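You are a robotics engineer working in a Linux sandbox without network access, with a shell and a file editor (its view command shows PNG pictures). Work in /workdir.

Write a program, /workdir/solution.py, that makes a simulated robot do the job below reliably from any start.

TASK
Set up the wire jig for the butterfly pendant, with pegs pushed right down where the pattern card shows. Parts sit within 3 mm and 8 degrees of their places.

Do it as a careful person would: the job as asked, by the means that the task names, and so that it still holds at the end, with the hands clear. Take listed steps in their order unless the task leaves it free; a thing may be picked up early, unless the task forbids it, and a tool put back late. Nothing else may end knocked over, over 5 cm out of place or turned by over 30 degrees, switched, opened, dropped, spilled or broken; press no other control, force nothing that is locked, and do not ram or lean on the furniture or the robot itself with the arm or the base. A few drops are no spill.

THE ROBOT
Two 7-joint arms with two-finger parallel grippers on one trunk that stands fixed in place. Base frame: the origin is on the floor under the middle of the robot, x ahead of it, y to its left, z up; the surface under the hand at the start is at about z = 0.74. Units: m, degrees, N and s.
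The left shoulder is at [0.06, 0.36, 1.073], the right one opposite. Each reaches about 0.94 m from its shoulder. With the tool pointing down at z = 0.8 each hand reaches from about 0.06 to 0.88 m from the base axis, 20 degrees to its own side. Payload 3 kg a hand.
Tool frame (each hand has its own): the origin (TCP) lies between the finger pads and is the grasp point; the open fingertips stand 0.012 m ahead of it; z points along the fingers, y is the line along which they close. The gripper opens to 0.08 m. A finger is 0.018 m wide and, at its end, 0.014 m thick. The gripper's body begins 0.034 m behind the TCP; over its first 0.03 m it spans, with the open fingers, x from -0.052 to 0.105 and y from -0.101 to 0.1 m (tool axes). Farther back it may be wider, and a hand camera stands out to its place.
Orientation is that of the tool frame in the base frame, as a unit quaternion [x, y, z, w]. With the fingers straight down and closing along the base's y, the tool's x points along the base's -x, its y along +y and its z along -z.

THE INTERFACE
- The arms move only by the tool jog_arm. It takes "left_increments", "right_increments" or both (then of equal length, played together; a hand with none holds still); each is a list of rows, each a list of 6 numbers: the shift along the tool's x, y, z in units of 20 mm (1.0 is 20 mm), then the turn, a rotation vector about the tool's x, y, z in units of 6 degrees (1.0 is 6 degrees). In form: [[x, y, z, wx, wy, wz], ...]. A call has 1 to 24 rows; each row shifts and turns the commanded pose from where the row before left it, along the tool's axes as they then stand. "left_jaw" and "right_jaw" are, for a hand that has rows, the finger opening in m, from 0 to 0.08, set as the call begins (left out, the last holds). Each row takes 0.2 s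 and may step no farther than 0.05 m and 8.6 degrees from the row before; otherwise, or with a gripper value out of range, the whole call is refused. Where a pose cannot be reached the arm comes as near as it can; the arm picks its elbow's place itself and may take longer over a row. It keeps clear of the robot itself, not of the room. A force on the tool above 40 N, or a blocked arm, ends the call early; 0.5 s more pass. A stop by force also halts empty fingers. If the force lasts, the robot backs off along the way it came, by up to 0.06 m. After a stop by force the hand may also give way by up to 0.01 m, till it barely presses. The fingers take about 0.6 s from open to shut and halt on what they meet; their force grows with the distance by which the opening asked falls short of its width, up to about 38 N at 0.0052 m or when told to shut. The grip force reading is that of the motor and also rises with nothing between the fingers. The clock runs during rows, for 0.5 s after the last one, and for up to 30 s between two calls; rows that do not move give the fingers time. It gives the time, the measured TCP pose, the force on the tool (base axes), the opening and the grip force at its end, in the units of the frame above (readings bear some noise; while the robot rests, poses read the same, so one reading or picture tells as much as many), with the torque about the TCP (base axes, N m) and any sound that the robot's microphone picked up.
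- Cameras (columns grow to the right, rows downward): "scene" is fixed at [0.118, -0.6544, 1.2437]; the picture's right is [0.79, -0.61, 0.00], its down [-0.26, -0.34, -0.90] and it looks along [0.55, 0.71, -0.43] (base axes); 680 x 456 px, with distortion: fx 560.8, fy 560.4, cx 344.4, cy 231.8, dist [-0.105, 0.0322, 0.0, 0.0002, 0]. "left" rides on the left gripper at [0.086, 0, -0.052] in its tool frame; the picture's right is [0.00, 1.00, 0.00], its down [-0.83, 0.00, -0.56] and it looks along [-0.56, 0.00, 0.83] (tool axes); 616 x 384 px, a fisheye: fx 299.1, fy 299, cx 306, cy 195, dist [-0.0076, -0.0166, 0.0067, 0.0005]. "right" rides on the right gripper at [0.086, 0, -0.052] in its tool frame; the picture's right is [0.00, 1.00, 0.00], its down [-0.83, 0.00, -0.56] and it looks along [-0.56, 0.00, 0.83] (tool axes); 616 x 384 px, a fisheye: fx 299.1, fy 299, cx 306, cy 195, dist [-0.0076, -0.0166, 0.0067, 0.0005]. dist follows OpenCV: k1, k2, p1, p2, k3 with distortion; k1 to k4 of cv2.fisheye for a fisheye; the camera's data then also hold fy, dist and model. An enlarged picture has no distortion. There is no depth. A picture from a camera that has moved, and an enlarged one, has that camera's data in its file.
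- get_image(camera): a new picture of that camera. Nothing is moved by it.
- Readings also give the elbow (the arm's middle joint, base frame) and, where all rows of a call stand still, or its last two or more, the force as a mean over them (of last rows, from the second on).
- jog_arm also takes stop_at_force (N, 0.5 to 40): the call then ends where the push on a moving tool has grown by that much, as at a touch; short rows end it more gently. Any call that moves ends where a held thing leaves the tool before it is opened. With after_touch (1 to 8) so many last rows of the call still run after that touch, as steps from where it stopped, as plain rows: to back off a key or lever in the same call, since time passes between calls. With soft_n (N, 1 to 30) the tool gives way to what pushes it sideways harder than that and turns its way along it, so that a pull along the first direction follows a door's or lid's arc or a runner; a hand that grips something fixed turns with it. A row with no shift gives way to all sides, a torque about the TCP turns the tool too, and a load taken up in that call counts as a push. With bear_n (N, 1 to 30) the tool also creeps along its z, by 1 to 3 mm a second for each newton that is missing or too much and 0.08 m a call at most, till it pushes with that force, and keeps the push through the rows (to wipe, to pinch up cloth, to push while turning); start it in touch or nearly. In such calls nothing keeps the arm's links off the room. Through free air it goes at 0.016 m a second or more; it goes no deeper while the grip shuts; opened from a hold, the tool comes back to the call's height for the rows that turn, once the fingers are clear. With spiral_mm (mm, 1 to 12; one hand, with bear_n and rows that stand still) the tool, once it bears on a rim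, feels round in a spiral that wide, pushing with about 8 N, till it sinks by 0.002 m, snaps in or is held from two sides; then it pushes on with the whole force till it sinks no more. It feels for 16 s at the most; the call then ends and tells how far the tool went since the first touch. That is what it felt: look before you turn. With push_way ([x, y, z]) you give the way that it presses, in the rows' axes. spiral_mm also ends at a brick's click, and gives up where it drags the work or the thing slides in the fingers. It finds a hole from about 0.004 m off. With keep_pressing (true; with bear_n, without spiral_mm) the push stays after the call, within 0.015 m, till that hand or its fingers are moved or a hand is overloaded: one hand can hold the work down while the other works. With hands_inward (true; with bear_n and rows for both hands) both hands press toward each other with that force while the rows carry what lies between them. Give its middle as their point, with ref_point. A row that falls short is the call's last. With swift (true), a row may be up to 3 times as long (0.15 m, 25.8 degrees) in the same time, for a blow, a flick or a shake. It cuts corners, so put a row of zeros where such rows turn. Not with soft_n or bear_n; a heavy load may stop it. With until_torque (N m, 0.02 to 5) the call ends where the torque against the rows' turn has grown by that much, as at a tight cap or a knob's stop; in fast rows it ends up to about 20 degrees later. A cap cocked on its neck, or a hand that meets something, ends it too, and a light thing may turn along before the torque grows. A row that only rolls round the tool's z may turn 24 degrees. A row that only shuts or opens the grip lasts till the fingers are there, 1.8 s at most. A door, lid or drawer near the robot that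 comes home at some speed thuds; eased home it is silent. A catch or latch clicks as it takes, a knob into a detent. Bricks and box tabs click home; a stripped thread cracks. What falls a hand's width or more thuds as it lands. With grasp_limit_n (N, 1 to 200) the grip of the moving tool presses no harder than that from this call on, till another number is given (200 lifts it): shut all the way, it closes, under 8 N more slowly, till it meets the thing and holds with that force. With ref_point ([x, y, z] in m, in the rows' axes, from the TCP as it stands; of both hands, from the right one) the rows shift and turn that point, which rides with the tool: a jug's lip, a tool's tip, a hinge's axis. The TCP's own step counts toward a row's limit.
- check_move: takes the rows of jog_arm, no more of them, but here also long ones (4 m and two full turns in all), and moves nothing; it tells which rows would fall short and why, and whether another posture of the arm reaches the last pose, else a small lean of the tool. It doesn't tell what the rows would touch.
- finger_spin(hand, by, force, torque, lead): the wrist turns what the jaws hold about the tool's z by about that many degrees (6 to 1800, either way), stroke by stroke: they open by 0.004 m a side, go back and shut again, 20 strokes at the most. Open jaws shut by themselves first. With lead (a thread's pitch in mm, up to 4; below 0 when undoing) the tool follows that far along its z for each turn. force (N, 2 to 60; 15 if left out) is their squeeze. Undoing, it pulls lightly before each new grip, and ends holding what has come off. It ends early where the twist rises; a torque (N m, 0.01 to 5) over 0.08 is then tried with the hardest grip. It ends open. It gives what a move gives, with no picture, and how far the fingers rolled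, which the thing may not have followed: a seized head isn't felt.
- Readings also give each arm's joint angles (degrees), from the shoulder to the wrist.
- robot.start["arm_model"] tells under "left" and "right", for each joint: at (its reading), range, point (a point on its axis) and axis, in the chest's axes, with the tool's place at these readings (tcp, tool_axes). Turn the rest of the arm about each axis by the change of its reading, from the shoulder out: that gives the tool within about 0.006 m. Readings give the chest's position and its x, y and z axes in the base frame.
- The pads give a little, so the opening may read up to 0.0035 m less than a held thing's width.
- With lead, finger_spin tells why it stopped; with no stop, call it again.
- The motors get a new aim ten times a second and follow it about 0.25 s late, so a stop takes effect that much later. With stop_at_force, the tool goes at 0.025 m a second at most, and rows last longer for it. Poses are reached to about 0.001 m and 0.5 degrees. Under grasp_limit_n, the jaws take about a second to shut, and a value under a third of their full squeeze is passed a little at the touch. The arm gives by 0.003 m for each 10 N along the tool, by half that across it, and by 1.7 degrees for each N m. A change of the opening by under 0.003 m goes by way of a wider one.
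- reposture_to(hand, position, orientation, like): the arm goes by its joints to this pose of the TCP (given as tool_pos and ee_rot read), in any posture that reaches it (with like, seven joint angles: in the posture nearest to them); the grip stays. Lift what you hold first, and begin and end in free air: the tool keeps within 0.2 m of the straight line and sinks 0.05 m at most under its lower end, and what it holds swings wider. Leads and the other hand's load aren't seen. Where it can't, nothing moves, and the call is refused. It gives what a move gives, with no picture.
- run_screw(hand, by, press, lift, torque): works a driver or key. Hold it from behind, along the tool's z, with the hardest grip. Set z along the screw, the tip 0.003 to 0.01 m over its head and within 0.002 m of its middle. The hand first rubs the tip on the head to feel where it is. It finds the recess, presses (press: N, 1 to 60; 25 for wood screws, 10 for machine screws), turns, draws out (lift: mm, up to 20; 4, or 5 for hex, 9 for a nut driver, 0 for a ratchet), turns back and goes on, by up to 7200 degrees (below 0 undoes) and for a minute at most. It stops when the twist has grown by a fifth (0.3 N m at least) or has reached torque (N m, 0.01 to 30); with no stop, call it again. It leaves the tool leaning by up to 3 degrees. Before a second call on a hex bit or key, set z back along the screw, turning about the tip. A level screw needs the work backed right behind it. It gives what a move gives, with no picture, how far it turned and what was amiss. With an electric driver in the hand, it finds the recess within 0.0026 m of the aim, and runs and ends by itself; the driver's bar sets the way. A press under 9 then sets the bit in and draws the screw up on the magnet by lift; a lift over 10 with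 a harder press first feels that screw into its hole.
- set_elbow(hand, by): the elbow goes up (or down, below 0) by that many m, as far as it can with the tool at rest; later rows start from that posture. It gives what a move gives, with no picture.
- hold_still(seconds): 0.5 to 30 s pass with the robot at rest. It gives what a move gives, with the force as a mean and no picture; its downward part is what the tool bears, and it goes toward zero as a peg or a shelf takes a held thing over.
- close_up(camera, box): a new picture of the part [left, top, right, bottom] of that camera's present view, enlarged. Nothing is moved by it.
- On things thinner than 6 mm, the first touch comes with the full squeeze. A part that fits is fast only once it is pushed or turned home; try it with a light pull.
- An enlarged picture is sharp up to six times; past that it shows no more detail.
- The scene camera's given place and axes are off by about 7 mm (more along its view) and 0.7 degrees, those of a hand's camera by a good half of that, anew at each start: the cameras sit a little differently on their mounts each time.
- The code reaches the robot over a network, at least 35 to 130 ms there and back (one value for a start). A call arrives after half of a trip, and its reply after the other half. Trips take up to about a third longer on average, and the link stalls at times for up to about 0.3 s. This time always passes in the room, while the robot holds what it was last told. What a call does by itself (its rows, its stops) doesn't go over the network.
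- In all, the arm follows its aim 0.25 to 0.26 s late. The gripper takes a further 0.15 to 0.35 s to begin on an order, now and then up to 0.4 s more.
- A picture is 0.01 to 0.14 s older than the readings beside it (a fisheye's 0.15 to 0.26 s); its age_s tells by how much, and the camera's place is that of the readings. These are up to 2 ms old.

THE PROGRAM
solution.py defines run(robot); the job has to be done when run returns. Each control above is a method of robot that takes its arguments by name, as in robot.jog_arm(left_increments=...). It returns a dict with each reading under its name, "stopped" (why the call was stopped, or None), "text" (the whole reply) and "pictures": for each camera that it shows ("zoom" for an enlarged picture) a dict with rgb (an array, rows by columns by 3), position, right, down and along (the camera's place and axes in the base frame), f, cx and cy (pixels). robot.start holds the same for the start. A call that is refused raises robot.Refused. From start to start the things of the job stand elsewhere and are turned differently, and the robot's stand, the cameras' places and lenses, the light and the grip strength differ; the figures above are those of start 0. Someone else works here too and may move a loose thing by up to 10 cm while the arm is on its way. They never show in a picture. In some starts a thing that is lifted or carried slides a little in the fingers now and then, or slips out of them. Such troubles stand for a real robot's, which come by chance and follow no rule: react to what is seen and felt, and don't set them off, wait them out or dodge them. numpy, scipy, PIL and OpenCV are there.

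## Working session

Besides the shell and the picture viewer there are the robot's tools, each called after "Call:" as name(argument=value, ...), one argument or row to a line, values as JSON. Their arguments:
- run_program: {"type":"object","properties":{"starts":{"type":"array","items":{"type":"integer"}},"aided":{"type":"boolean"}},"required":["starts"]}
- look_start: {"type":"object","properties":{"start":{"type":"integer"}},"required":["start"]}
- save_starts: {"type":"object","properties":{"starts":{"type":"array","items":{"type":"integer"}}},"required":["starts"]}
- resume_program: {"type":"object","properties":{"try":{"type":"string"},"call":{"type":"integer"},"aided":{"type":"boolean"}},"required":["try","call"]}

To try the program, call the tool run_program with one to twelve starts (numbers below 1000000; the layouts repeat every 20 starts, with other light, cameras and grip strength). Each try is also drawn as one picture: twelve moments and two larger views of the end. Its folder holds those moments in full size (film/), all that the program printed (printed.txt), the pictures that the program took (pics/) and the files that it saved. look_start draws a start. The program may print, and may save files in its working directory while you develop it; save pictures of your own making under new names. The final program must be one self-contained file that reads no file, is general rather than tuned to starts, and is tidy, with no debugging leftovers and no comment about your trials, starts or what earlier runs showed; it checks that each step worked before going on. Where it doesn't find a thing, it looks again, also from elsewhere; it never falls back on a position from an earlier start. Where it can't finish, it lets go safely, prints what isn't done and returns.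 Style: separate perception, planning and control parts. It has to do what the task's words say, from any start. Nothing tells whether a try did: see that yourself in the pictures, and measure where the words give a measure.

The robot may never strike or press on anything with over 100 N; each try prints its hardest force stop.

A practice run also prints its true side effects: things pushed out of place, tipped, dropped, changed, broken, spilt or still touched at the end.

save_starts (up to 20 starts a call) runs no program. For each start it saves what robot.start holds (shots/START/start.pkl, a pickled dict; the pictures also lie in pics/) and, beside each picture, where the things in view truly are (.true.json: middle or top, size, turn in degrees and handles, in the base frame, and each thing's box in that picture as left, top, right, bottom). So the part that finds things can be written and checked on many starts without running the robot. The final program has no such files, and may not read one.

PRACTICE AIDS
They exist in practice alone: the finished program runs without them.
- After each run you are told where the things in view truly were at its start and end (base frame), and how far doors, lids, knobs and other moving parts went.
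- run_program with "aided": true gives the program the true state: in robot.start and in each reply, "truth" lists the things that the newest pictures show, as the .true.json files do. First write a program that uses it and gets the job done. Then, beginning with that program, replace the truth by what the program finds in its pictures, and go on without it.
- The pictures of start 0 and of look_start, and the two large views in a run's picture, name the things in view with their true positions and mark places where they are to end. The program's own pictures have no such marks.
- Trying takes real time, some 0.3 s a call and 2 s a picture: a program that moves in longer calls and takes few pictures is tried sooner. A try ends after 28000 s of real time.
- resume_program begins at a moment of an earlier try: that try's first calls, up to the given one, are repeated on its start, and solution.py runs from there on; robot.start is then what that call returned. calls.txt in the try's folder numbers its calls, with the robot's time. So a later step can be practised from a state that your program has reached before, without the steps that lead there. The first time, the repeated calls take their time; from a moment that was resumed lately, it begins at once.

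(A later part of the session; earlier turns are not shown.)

View /workdir/dev/m1.png

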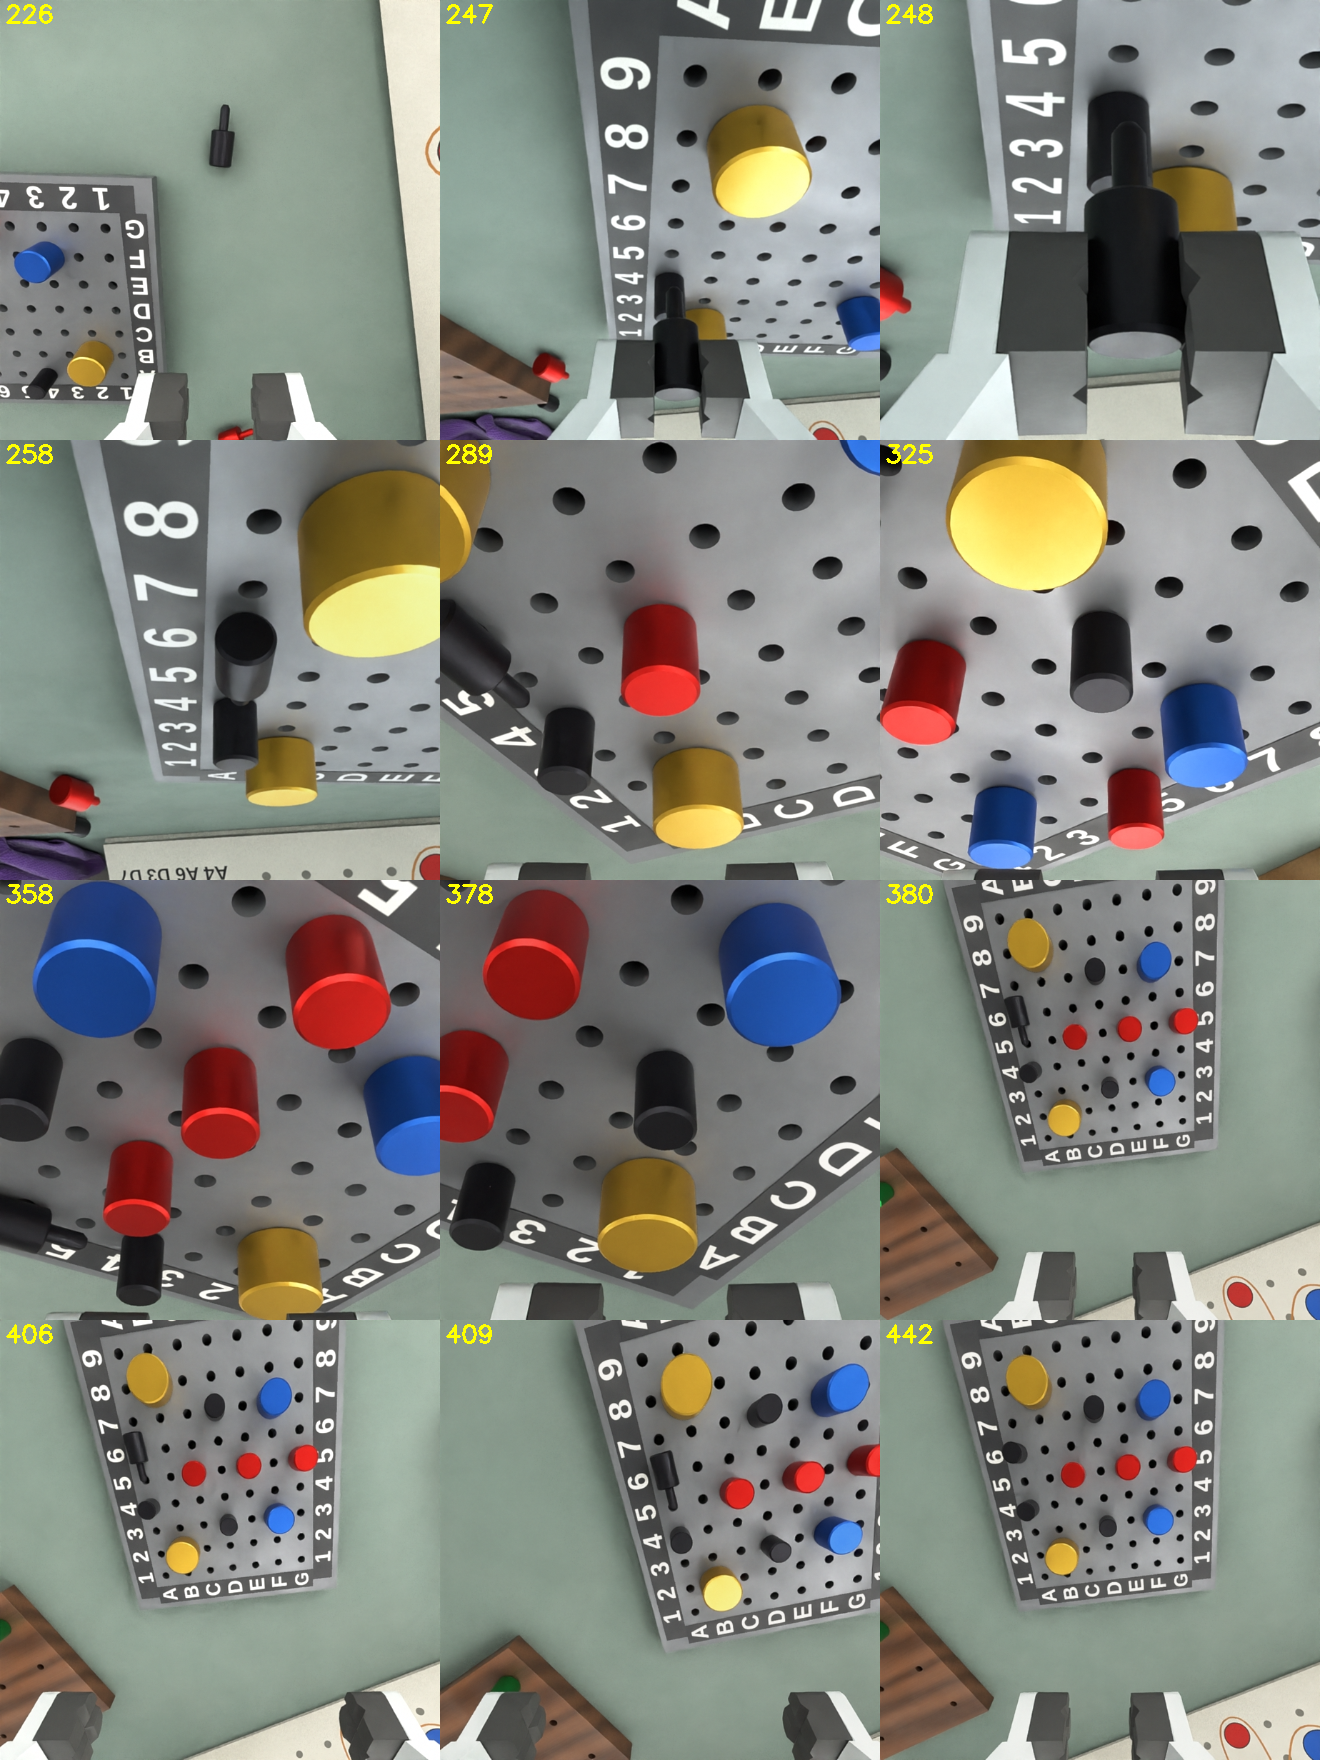

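```bash
cd /workdir && sed -n '244,260p' runs/027_start3195/calls.txt | cut -c1-260; sed -n '428,440p' runs/027_start3195/calls.txt | cut -c1-260; ls src dev; grep -n "^def \|^class \|    def " solution.py
```

```text
244 447.1 s jog_arm
245 448.7 s jog_arm
246 449.6 s jog_arm
247 452.5 s jog_arm
248 453.6 s jog_arm
249 455.6 s jog_arm
250 455.6 s close_up
251 458.9 s jog_arm
252 464.3 s jog_arm
253 465.6 s jog_arm
254 465.7 s close_up
255 471.8 s jog_arm
256 473.0 s jog_arm
257 473.0 s close_up
258 474.8 s jog_arm
259 476.4 s jog_arm
260 477.1 s jog_arm
dev:
base0.py
base1.py
build.sh
cal.pkl
cal.py
cast.pkl
cover0.pkl
cover1.pkl
cover4.txt
ed.py
geo.py
ho.py
lib.py
listpics.py
m.py
m1.png
mont.py
rec.py
replay.py
scenes_a.png
scenes_b.png
short.py
show.py
solution_v23.py
src_v23
survey.py
survey.txt
t_cal.py
t_cal2.py
t_card.py
t_card0.py
t_cast.py
t_col.py
t_cover.py
t_cover2.py
t_cover3.py
t_cover4.py
t_cover5.py
t_dbg.py
t_held.py
t_moves.py
t_pick.py
t_plan.py
t_prof.py
t_reach.py
t_replan.py
t_scene.py
t_seat.py
t_show.py
t_stance.py
t_tight.py
t_top.py
t_wb.py
t_x.py
v1.png
v2.png
worlds.pkl
x_drag.py
x_force.py

src:
10_head.py
20_camera.py
30_plate.py
35_card.py
40_pegs.py
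45_scene.py
60_plan.py
65_grasps.py
70_control.py
80_job.py
40:def rot(axis, degrees):
44:def unit(vector):
48:def wrap(degrees):
52:def heading(vector):
56:def angle_between(a, b):
60:def box_points(low, high, step):
66:class Pose:
71:    def __matmul__(self, other):
74:    def inverse(self):
77:    def to_world(self, points):
80:    def to_local(self, points):
83:    def shifted(self, offset):
86:    def is_near(self, other, distance, radians=0.05):
90:    def from_vector(vector):
101:class View:
104:    def __init__(self, picture, tool, opening, correction=None):
116:    def _bend(self, angle):
124:    def project_local(self, local):
129:    def project(self, points):
132:    def rays(self, pixels):
139:    def on_level(self, pixels, height):
144:    def contains(self, pixels, margin=0):
147:    def sees(self, points):
161:    def rectified(self, frame, half_size, step):
170:def colour_balance(view):
183:def sample(image, pixels):
189:def grey_of(rgb):
193:def ramp(values, zero, one):
197:def tints(rgb):
204:def slopes_of(rgb, blur):
210:def edge_strength(slopes, segments):
218:class Patch:
221:    def __init__(self, view, point, half_size, step):
231:    def weigh(self, likeness):
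236:    def project(self, points):
240:    def on_level(self, pixel, height):
244:    def cover(self, parts):
252:    def score(self, parts):
256:    def best_shift(self, parts, reach):
262:    def agreement(self, parts, rim):
273:def best_near(score, start, steps):
291:def cell_offsets(cells, pitch=PITCH):
299:def cell_name(cell):
303:def dark_spots(view, frame, half_size, pitch, contrast):
317:def grow_lattice(spots, seed, step_x, step_y):
336:def full_grid(members, index):
351:def find_grid(spots, pitch):
367:def level_fit(cells, points):
375:def hole_rim_centre(view, grey, point):
396:def glyph(character, size=24):
405:def label_score(view, cells, pixels):
423:def find_holes(view, near, reach):
437:def refine_holes(view, cells, points):
446:def fit_plate(sightings, mounts=()):
455:    def unpack(x):
459:    def errors(x):
465:    def residuals(x):
472:def plate_sightings(views):
484:def follow_plate(view, frame):
498:def card_frame(place, yaw, slope=CARD_SLOPE):
503:def find_card(view):
515:    def errors(x):
523:def read_pattern(view, card):
544:def circle(centre, axis, radius, count=20):
551:class Peg:
559:    def radius(self):
563:    def middle(self):
567:    def upright(self):
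571:    def lying(self):
574:    def at(self, distance):
577:    def carried_by(self, motion):
580:    def parts(self):
588:    def surface(self):
594:def paint_likeness(rgb, colour, ground=None):
617:def peg_patch(view, colour, point, step, slabs=()):
631:def resting_peg(colour, stance, place):
642:def stances_near(point, slabs):
649:def can_rest(peg, stance, slabs):
656:class Sighting:
666:def sight_peg(view, colour, point, slabs):
670:    def placed(stance, shift, yaw):
690:def refine_peg(view, peg, stance, slabs):
699:def outline_strength(view, peg, shifts):
708:def shows_peg(view, peg, slabs):
714:def stands_at(view, peg, slabs):
721:def facing_edges(radius):
723:    def arc(radius, across, along):
734:def fit_held_peg(view, expected):
744:    def merit(slopes, shifts, turn):
763:class Track:
766:    def __init__(self, sighting):
772:    def confidence(self):
775:    def gap_to(self, sighting):
781:    def add(self, sighting):
792:    def _support(self, stance):
802:def steepness(view, point):
806:def coloured_spots(view):
826:class Slab:
832:    def top(self):
835:    def corners(self):
839:    def covers(self, points, margin=0.0):
843:def level_grid(step, height):
848:def wood_likeness(rgb):
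853:def block_at(place):
857:def fit_block(views, place):
864:    def score(x):
871:def find_blocks(views):
886:def behind_card(card, eye, points, margin=0.0):
895:def under_card(card, points, margin=0.0):
899:def table_and_cloth(view):
910:def clutter_heights(views, card, slabs):
912:    def broad(mask):
930:class Scene:
933:    def __init__(self):
941:    def slabs(self):
944:    def hole(self, cell):
947:    def open_cells(self, colour=None):
950:    def peg_in(self, cell):
953:    def seated_pegs(self):
956:    def attempts(self, peg):
961:    def forget(self, track):
964:    def occupied(self, points):
968:    def on_clear_ground(self, view, point):
975:    def observe(self, view):
996:    def observe_closely(self, view):
1004:    def _ought_to_show(view, peg):
1016:def tool_turn(yaw=0.0, lean=0.0, roll=0.0):
1021:def viewing_pose(point, distance, turn, elevation=22.0):
1027:class Reach:
1030:    def __init__(self, name, readings):
1034:    def bearing(self, point):
1037:    def split(self, pose):
1046:    def stretch(self, pose):
1051:    def margin(self, pose):
1056:    def strain(self, pose):
1064:    def awkwardness(self, pose):
1068:    def path(self, start, end, step):
1083:def hand_boxes(opening):
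1092:def gap_to_boxes(points, boxes):
1100:def height_over_table(pose, boxes):
1104:def slab_points(slab):
1111:def card_points(card):
1119:class Obstacles:
1122:    def __init__(self, scene, apart_from=None, cloth_give=0.0):
1135:    def distances(self, pose, opening):
1140:    def margin(self, pose, opening):
1144:    def tightness(self, pose, opening, leeway=0.0):
1152:    def footprint(self, height=np.inf):
1157:    def free_spot(self, side):
1164:def cheapest(options, extra_cost):
1174:def parking_pose(hand):
1178:def survey_poses(hand, count):
1185:def card_poses():
1190:def calibration_poses(reach, point):
1199:def plan_viewpoint(reaches, obstacles, point, distance, slant):
1209:    def difficulty(option):
1216:def search_points(scene):
1225:def plan_route(reach, obstacles, start, end, opening):
1252:class Grasp:
1260:class Plan:
1270:class Shove:
1277:def pinch(point, turn, depth, aside=0.0):
1282:def head_pinch(peg, turn):
1289:def head_grasps(peg, lean):
1294:def pin_grasps(peg):
1307:def squeeze(surface, pose):
1321:def shifting_grasps(peg):
1339:def shove_at(peg, veer, distance, yaw, lean, roll, finger, aside, height):
1352:def plan_shove(reach, scene, track):
1359:    def room(moves):
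1366:    def margin(shove):
1374:    def cost(x):
1388:def insertion_pose(held, hole, yaw):
1394:def handover_poses(giver, held, lean):
1403:def best_grasp(reach, obstacles, grasps, leeway):
1409:def plan_insertion(reach, obstacles, held, hole, leeway):
1419:def plan_set_down(reach, obstacles, pose, held):
1428:def next_peg(scene):
1430:    def urgency(track):
1440:class Planner:
1443:    def __init__(self, scene, reaches, track):
1448:    def _best(self, hand, grasps):
1454:    def _best_cell(self, hand, lean):
1463:    def _ways(self):
1481:    def plan(self):
1492:class Setback(Exception):
1497:class PegMissing(Setback):
1502:class OutOfSight(Setback):
1506:class Arm:
1507:    def __init__(self, robot, name, readings):
1516:    def pose(self):
1521:    def opening(self):
1525:    def contorted(self):
1529:    def jog(self, rows, jaw=None, **options):
1542:    def move(self, *waypoints, step=0.04, rest=0, **options):
1552:    def go(self, *waypoints, rest=2, **options):
1562:    def straighten(self):
1567:    def approach(self, target, back):
1573:    def lift(self, height):
1576:    def grip(self, peg, width):
1585:    def let_go(self, play=RELEASE_PLAY):
1589:    def _view(self, picture):
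1594:    def picture(self):
1597:    def look(self, point, half_size):
1615:class Job:
1616:    def __init__(self, robot):
1627:    def route(self, arm, pose, jaw=None):
1632:    def park(self, arm):
1638:    def travel(self, arm, pose, jaw=None):
1644:    def view_from_above(self, point, distance, slant=0):
1654:    def survey(self):
1673:    def locate_plate(self, views):
1694:    def read_card(self):
1708:    def check_plate(self):
1718:    def search(self):
1733:    def handle(self, track):
1759:    def shove(self, track):
1778:    def pick(self, arm, track, grasp):
1799:    def hand_over(self, giver, taker, lean):
1814:    def seat(self, arm, cell):
1840:    def seating_pose(self, arm, cell):
1847:    def push_home(arm, seated):
1858:    def put_down(self, arm):
1869:    def clear_hands(self):
1881:    def work(self):
1894:    def run(self):
1910:    def shortfall(self):
1917:    def withdraw(self):
1930:def run(robot):
```

```bash
cd /workdir && cat dev/build.sh; sed -n '1480,1931p' solution.py
```

```text
#!/bin/bash
cd /workdir; cat src/[0-9]*.py > solution.py
[ "$1" = final ] || cat dev/rec.py $@ >> solution.py
python -m pyflakes solution.py 2>/dev/null; python -c "import ast;ast.parse(open('/workdir/solution.py').read())"

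    def plan(self):
        return cheapest(self._ways(), lambda plan: 2 * max(0.0, -SIDE[plan.picker] * self.peg.shoulder[1]))[1]


# ----------------------------------------------------------------------------
# Control: one arm with its gripper and camera
# ----------------------------------------------------------------------------

EASY_POSTURE = [-5.0, 8.0, 0.0, 128.0, 0.0, 45.0, -5.0]


class Setback(Exception):
    """A step did not work out; the job takes stock and tries again."""
    weight = 1


class PegMissing(Setback):
    """A search of the whole table turned up no peg that can be picked."""
    weight = 4


class OutOfSight(Setback):
    """There is no room for a camera over some place."""


class Arm:
    def __init__(self, robot, name, readings):
        self.robot, self.name, self.readings = robot, name, readings
        self.reach = Reach(name, readings)
        self.lens = View(readings["pictures"][name], self.pose, self.opening)
        self.balance = colour_balance(self.lens)
        self.correction = None
        self.held = None

    @property
    def pose(self):
        turn = Rotation.from_quat(self.readings[f"{self.name}_ee_rot"]).as_matrix()
        return Pose(np.array(self.readings[f"{self.name}_tool_pos"], float), turn)

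    @property
    def opening(self):
        return self.readings[f"{self.name}_grip_width"]

    @property
    def contorted(self):
        shoulder, _, upper_arm = self.readings[f"{self.name}_joint angles"][:3]
        return abs(shoulder) > 70 or abs(upper_arm) > 30

    def jog(self, rows, jaw=None, **options):
        """Play rows; returns why the robot stopped early, or None."""
        if jaw is not None and abs(jaw - self.opening) > 0.0005:
            options[f"{self.name}_jaw"] = float(np.clip(jaw, 0.0, 0.08))
        for first in range(0, len(rows), 24):
            options[f"{self.name}_increments"] = np.asarray(rows[first:first + 24], float).tolist()
            reply = self.robot.jog_arm(**options)
            self.readings.update(reply)
            if reply["stopped"]:
                return reply["stopped"]
            options.pop(f"{self.name}_jaw", None)
        return None

    def move(self, *waypoints, step=0.04, rest=0, **options):
        """Go through the waypoints; returns why the robot stopped early, or None."""
        rows, last = [], self.pose
        for waypoint in waypoints:
            for pose in self.reach.path(last, waypoint, step):
                change = last.inverse() @ pose
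                rows.append(np.r_[change.p / 0.02, Rotation.from_matrix(change.R).as_rotvec(degrees=True) / 6])
                last = pose
        return self.jog(rows + [np.zeros(6)] * rest, **options)

    def go(self, *waypoints, rest=2, **options):
        """Move through free air; it is a setback to be stopped or to fall short."""
        for route in (waypoints, waypoints[-1:]):
            stopped = self.move(*route, rest=rest, **options)
            if stopped:
                raise Setback(stopped)
            if self.pose.is_near(waypoints[-1], 0.008):
                return
        raise Setback(f"the {self.name} hand falls short of {waypoints[-1].p.round(3)}")

    def straighten(self):
        """Bring the elbow back on top, with the hand where it is."""
        self.readings.update(self.robot.reposture_to(hand=self.name, position=self.pose.p.tolist(), like=EASY_POSTURE,
                                                     orientation=Rotation.from_matrix(self.pose.R).as_quat().tolist()))

    def approach(self, target, back):
        """Creep up to a pose from an offset; each stage makes up for the error left by the one before."""
        for offset in (back, 0.0, 0.0):
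            if not self.pose.is_near(target, 0.0007) and self.move(target.shifted(offset), step=0.004, stop_at_force=4):
                return

    def lift(self, height):
        self.go(self.pose.shifted(0.016 * UP), self.pose.shifted(height * UP), step=0.012)

    def grip(self, peg, width):
        """Shut the jaws on a peg; returns whether something of the right width is between them."""
        for _ in range(3):
            if not self.jog([np.zeros(6)], jaw=0.0):
                break
        if self.opening > 0.002:
            self.held = peg.carried_by(self.pose.inverse())
        return self.held is not None and -0.004 < self.opening - width < 0.001

    def let_go(self, play=RELEASE_PLAY):
        self.held = None
        self.jog([np.zeros(6)], jaw=self.opening + PAD_GIVE + play)

    def _view(self, picture):
        view = View(picture, self.pose, self.opening, self.correction)
        view.rgb = cv2.LUT(view.rgb, self.balance)
        return view

    def picture(self):
        return self._view(self.robot.get_image(camera=self.name)["pictures"][self.name])

    def look(self, point, half_size):
        """An enlarged picture of the surroundings of a point."""
        local = self.lens.pose.to_local(self.lens.tool.to_world(self.pose.to_local(point)))
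        half = min(self.lens.focal[0] * np.arctan(half_size / np.linalg.norm(local)), 170)
        middle = np.clip(self.lens.project_local(local), half, self.lens.size - half)
        reply = self.robot.close_up(camera=self.name, box=[int(v) for v in (*(middle - half), *(middle + half))])
        return self._view(reply["pictures"]["zoom"])


# ----------------------------------------------------------------------------
# Control: the job
# ----------------------------------------------------------------------------

MOST_SETBACKS = 10
# What a fit raises when a picture gives it too little to go on.
FIT_FAILURES = (cv2.error, ValueError, IndexError)


class Job:
    def __init__(self, robot):
        readings = dict(robot.start)
        self.setbacks = (Setback, robot.Refused, *FIT_FAILURES)
        self.arms = {name: Arm(robot, name, readings) for name in SIDE}
        self.reaches = {name: arm.reach for name, arm in self.arms.items()}
        self.scene = Scene()
        self.surveys = 0
        self.searched = []

    # Getting about

    def route(self, arm, pose, jaw=None):
        if self.scene.card is None:
            return [pose]
        return plan_route(arm.reach, Obstacles(self.scene), arm.pose, pose, max(arm.opening, jaw or 0.0))

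    def park(self, arm):
        if not arm.pose.is_near(parking_pose(arm.name), 0.02):
            arm.go(*self.route(arm, parking_pose(arm.name)), rest=0)
        if arm.contorted:
            arm.straighten()

    def travel(self, arm, pose, jaw=None):
        self.park(self.arms[OTHER[arm.name]])
        if arm.contorted and not arm.held:
            self.park(arm)
        arm.go(*self.route(arm, pose, jaw), jaw=jaw)

    def view_from_above(self, point, distance, slant=0):
        viewpoint = plan_viewpoint(self.reaches, Obstacles(self.scene), point, distance, slant)
        if viewpoint is None:
            raise OutOfSight(f"no camera gets near {point.round(2)}")
        hand, pose = viewpoint
        self.travel(self.arms[hand], pose)
        return self.arms[hand].look(point, 0.6 * distance)

    # Taking stock

    def survey(self):
        """Find everything on the table anew."""
        scene, views = self.scene, []
        self.surveys += 1
        self.searched.clear()
        for hand, arm in self.arms.items():
            for pose in survey_poses(hand, self.surveys):
                self.travel(arm, pose, jaw=0.08)
                views.append((hand, arm.picture()))
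        self.locate_plate(views)
        views = [view for _, view in views]
        card_view = self.read_card()
        scene.blocks, scene.tracks = find_blocks(views), []
        scene.heights = clutter_heights(views + [card_view], scene.card, scene.slabs)
        if scene.seated:
            self.check_plate()
        for view in views:
            scene.observe(view)

    def locate_plate(self, views):
        """Find the plate; the first time, its holes also serve to calibrate both cameras."""
        sightings = plate_sightings(views)
        if not sightings:
            raise Setback("the plate is not to be seen")
        frame = fit_plate(sightings)[0]
        if self.scene.plate is None:
            for hand, arm in self.arms.items():
                for pose in calibration_poses(arm.reach, frame.p):
                    self.travel(arm, pose)
                    view = arm.look(frame.p, 0.13)
                    holes = find_holes(view, frame.p, 0.14)
                    sightings += [(hand, view, *holes)] if holes else []
            frame, corrections, errors = fit_plate(sightings, list(self.arms))
            if max(errors) > 2.5 or any(sum(s[0] == hand for s in sightings) < 3 for hand in self.arms):
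                raise Setback("the views of the plate do not agree")
            for hand, view in views:
                self.arms[hand].correction = corrections[hand]
                view.pose = view.stated @ corrections[hand]
        self.scene.plate = Slab(frame, PLATE_SIZE)

    def read_card(self):
        for hand, pose in card_poses():
            arm = self.arms[hand]
            self.travel(arm, pose)
            wide = arm.picture()
            card = find_card(wide)
            view = card and arm.look(card.p, 0.17)
            card = view and find_card(view)
            pattern = card and read_pattern(view, card)
            if pattern:
                self.scene.card, self.scene.pattern = card, pattern
                return wide
        raise Setback("the pattern card cannot be read")

    def check_plate(self):
        """Strike out the pegs that no longer show in their holes."""
        scene = self.scene
        view = self.view_from_above(scene.plate.frame.p, 0.23)
        holes = find_holes(view, scene.plate.frame.p, 0.14)
        if holes is None:
            raise Setback("the plate is not where it was")
        scene.plate = Slab(fit_plate([(None, view, *holes)])[0], PLATE_SIZE)
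        scene.seated = [cell for cell in scene.seated if shows_peg(view, scene.peg_in(cell), scene.slabs)]

    def search(self):
        """Go on looking closely over the table until a peg turns up that is still wanted."""
        for point in search_points(self.scene):
            if any(np.linalg.norm(point - other) < 0.01 for other in self.searched):
                continue
            self.searched.append(point)
            with contextlib.suppress(OutOfSight):
                self.scene.observe(self.view_from_above(point, 0.23))
            if next_peg(self.scene):
                return
        self.scene.tried.clear()
        raise PegMissing("a peg is not to be found or cannot be reached")

    # Handling a peg

    def handle(self, track):
        """Look closely at a peg, then bring it to its hole or at least to a better place."""
        scene = self.scene
        earlier_attempts = scene.attempts(track.peg)
        scene.tried.append(track.peg)
        view = self.view_from_above(track.peg.middle, 0.18, slant=(0, 0, 24, 12)[earlier_attempts % 4])
        if track not in scene.observe_closely(view):
            scene.forget(track)
            if track.confidence > 1.2:
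                raise Setback(f"a {track.colour} peg is not where it was")
            return
        self.searched.clear()
        track.peg = refine_peg(view, track.peg, track.stance, scene.slabs)
        plan = Planner(scene, self.reaches, track).plan()
        hard_to_grasp = earlier_attempts in (2, 4) if plan else earlier_attempts > 0
        if (hard_to_grasp and self.shove(track)) or plan is None:
            return
        arm = self.arms[plan.picker]
        as_planned = self.pick(arm, track, plan.grasp)
        if plan.placer is None or not as_planned:
            self.put_down(arm)
            return
        if plan.placer != plan.picker:
            self.hand_over(arm, self.arms[plan.placer], plan.lean)
        self.seat(self.arms[plan.placer], plan.cell)

    def shove(self, track):
        """Push a clearly seen peg along the table to where the jaws have more room; returns whether there is a way."""
        scene, peg = self.scene, track.peg
        if track.stance[1] > TABLE_Z or track.sightings[-1].agreement < 0.65:
            return False
        arm = self.arms["left" if peg.middle[1] > 0 else "right"]
        shove = plan_shove(arm.reach, scene, track)
        if shove is None:
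            return False
        self.travel(arm, shove.pose.shifted(HOVER * UP), jaw=shove.opening)
        arm.approach(shove.pose, 0.02 * UP)
        if not arm.pose.is_near(shove.pose, 0.0025):
            raise Setback(f"the fingers meet something behind a {peg.colour} peg")
        arm.move(shove.pose.shifted(shove.stroke), step=0.003, stop_at_force=3)
        arm.lift(HOVER)
        scene.forget(track)
        scene.observe(self.view_from_above(peg.middle + shove.stroke, 0.2))
        return True

    def pick(self, arm, track, grasp):
        """Lift a peg; returns whether it lies between the pads as planned."""
        scene, peg = self.scene, track.peg
        scene.grasps_tried.append(grasp.pose)
        self.travel(arm, grasp.pose.shifted(HOVER * UP), jaw=grasp.opening)
        view = arm.look(peg.middle, 0.045)
        seen = refine_peg(view, peg, track.stance, scene.slabs)
        if np.linalg.norm(seen.middle - peg.middle) > 0.005 or not shows_peg(view, seen, scene.slabs):
            if not shows_peg(view, peg, scene.slabs):
                raise Setback(f"a {peg.colour} peg is not where it was")
        arm.approach(grasp.pose, 0.02 * UP)
        if not arm.pose.is_near(grasp.pose, 0.0025):
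            raise Setback(f"the fingers meet something beside a {peg.colour} peg")
        scene.forget(track)
        as_planned = arm.grip(peg, grasp.width)
        if not arm.held or arm.opening > grasp.width + 0.002:
            arm.let_go(grasp.opening - arm.opening - PAD_GIVE)
            raise Setback(f"the fingers did not close on a {peg.colour} peg")
        arm.lift(HOVER)
        return as_planned

    def hand_over(self, giver, taker, lean):
        offer, hold = handover_poses(giver.name, giver.held, lean)
        self.travel(giver, offer)
        peg = giver.held.carried_by(giver.pose)
        hold = hold.shifted(giver.pose.p - offer.p)
        taker.go(hold.shifted(-0.09 * peg.axis), hold.shifted(-0.03 * peg.axis), jaw=2 * peg.radius + 0.016, rest=0)
        taker.approach(hold, -0.015 * peg.axis)
        taken = taker.grip(peg, 2 * peg.radius)
        leaver, way = (giver, peg.axis - giver.pose.R[:, 2]) if taken else (taker, -peg.axis)
        leaver.let_go(0.014)
        leaver.go(leaver.pose.shifted(0.06 * unit(way)), step=0.02, rest=0)
        self.park(leaver)
        if not taken:
            raise Setback(f"the {taker.name} hand did not get hold of the {peg.colour} peg")

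    def seat(self, arm, cell):
        """Put the held peg into its hole, push it home and see that it stays there."""
        scene, colour = self.scene, arm.held.colour
        self.travel(arm, self.seating_pose(arm, cell).shifted(HOVER * UP))
        for _ in range(3):
            frame = follow_plate(arm.look(scene.hole(cell), 0.07), scene.plate.frame)
            if frame is None:
                raise Setback("the plate is not where it was")
            scene.plate = Slab(frame, PLATE_SIZE)
            held = fit_held_peg(arm.look(arm.pose.to_world(arm.held.shoulder), 0.028), arm.held)
            if held is None:
                raise Setback(f"the {colour} peg has slipped in the fingers")
            arm.held = held
            if self.push_home(arm, self.seating_pose(arm, cell)):
                break
            arm.lift(HOVER - PIN_LENGTH)
        else:
            raise Setback(f"the {colour} peg does not go into {cell_name(cell)}")
        arm.let_go()
        arm.lift(HOVER + 0.01)
        peg = scene.peg_in(cell)
        if not stands_at(arm.look(peg.middle, 0.045), peg, scene.slabs):
            raise Setback(f"the {colour} peg does not sit in {cell_name(cell)}")
        scene.seated.append(cell)
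        print(f"{colour} peg set in {cell_name(cell)}")

    def seating_pose(self, arm, cell):
        grasp = plan_insertion(arm.reach, Obstacles(self.scene), arm.held, self.scene.hole(cell), 0.0005)[1]
        if grasp is None:
            raise Setback(f"the {arm.held.colour} peg cannot be set as it is held")
        return grasp.pose

    @staticmethod
    def push_home(arm, seated):
        """Lower the pin into its hole and press; returns whether the head came down on the plate."""
        arm.go(seated.shifted(HOVER * UP), rest=0)
        arm.approach(seated.shifted((PIN_LENGTH + 0.003) * UP), 0.008 * UP)
        arm.move(seated.shifted(-0.004 * UP), step=0.002, stop_at_force=6)
        if arm.opening > 0.002 and arm.pose.p[2] - seated.p[2] > PIN_LENGTH - 0.004:
            arm.jog(np.zeros((3, 6)), bear_n=10, spiral_mm=4, push_way=(-UP @ arm.pose.R).tolist())
        if arm.opening < 0.002:
            raise Setback(f"the {arm.held.colour} peg has left the fingers")
        return arm.pose.p[2] - seated.p[2] < 0.003

    def put_down(self, arm):
        """Set the held peg on a free part of the table."""
        pose = plan_set_down(arm.reach, Obstacles(self.scene), arm.pose, arm.held)
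        self.travel(arm, pose.shifted(HOVER * UP))
        arm.approach(pose.shifted(0.006 * UP), 0.0)
        arm.move(pose.shifted(-0.001 * UP), step=0.001, stop_at_force=2.5)
        peg = arm.held.carried_by(arm.pose)
        arm.let_go(0.016)
        arm.lift(HOVER)
        self.scene.observe(self.view_from_above(peg.middle, 0.18, slant=24))

    def clear_hands(self):
        """Put down whatever is held and withdraw both hands."""
        for arm in self.arms.values():
            if arm.opening < 0.002:
                arm.held = None
        for arm in sorted(self.arms.values(), key=lambda arm: arm.held is not None):
            if arm.pose.p[2] < TABLE_Z + HOVER + 0.01:
                arm.lift(HOVER)
            if arm.held:
                self.put_down(arm)
            self.park(arm)

    def work(self):
        """Set pegs until the plate shows the whole pattern."""
        self.survey()
        while self.scene.open_cells():
            track = next_peg(self.scene)
            if track:
                self.handle(track)
            else:
                self.search()
        self.check_plate()
        if self.scene.open_cells():
            raise Setback("a peg has left its hole")

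    def run(self):
        """Work on through setbacks for as long as the pattern keeps growing."""
        setbacks, most_seated, done = 0, 0, False
        while not done and setbacks < MOST_SETBACKS:
            try:
                self.clear_hands()
                self.work()
                done = True
            except self.setbacks as setback:
                print(f"Taking stock again: {setback}")
                if len(self.scene.seated) > most_seated:
                    setbacks, most_seated = 0, len(self.scene.seated)
                setbacks += getattr(setback, "weight", 1)
        self.withdraw()
        print("The jig is set up." if done else f"Not done: {self.shortfall()}.")

    def shortfall(self):
        if not self.scene.pattern:
            return "no peg is set, as the plate or the card was not found"
        if self.scene.open_cells():
            return "no peg is set in " + ", ".join(map(cell_name, self.scene.open_cells()))
        return "every peg is set, but the last look at the plate failed"

    def withdraw(self):
        """End with both hands empty and clear of the table."""
        try:
            self.clear_hands()
        except self.setbacks:
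            for arm in self.arms.values():
                with contextlib.suppress(*self.setbacks):
                    if arm.held:
                        arm.move(arm.pose.shifted((TABLE_Z - arm.pose.p[2]) * UP), step=0.003, stop_at_force=2.5)
                        arm.let_go()
                    self.park(arm)


def run(robot):
    Job(robot).run()
```

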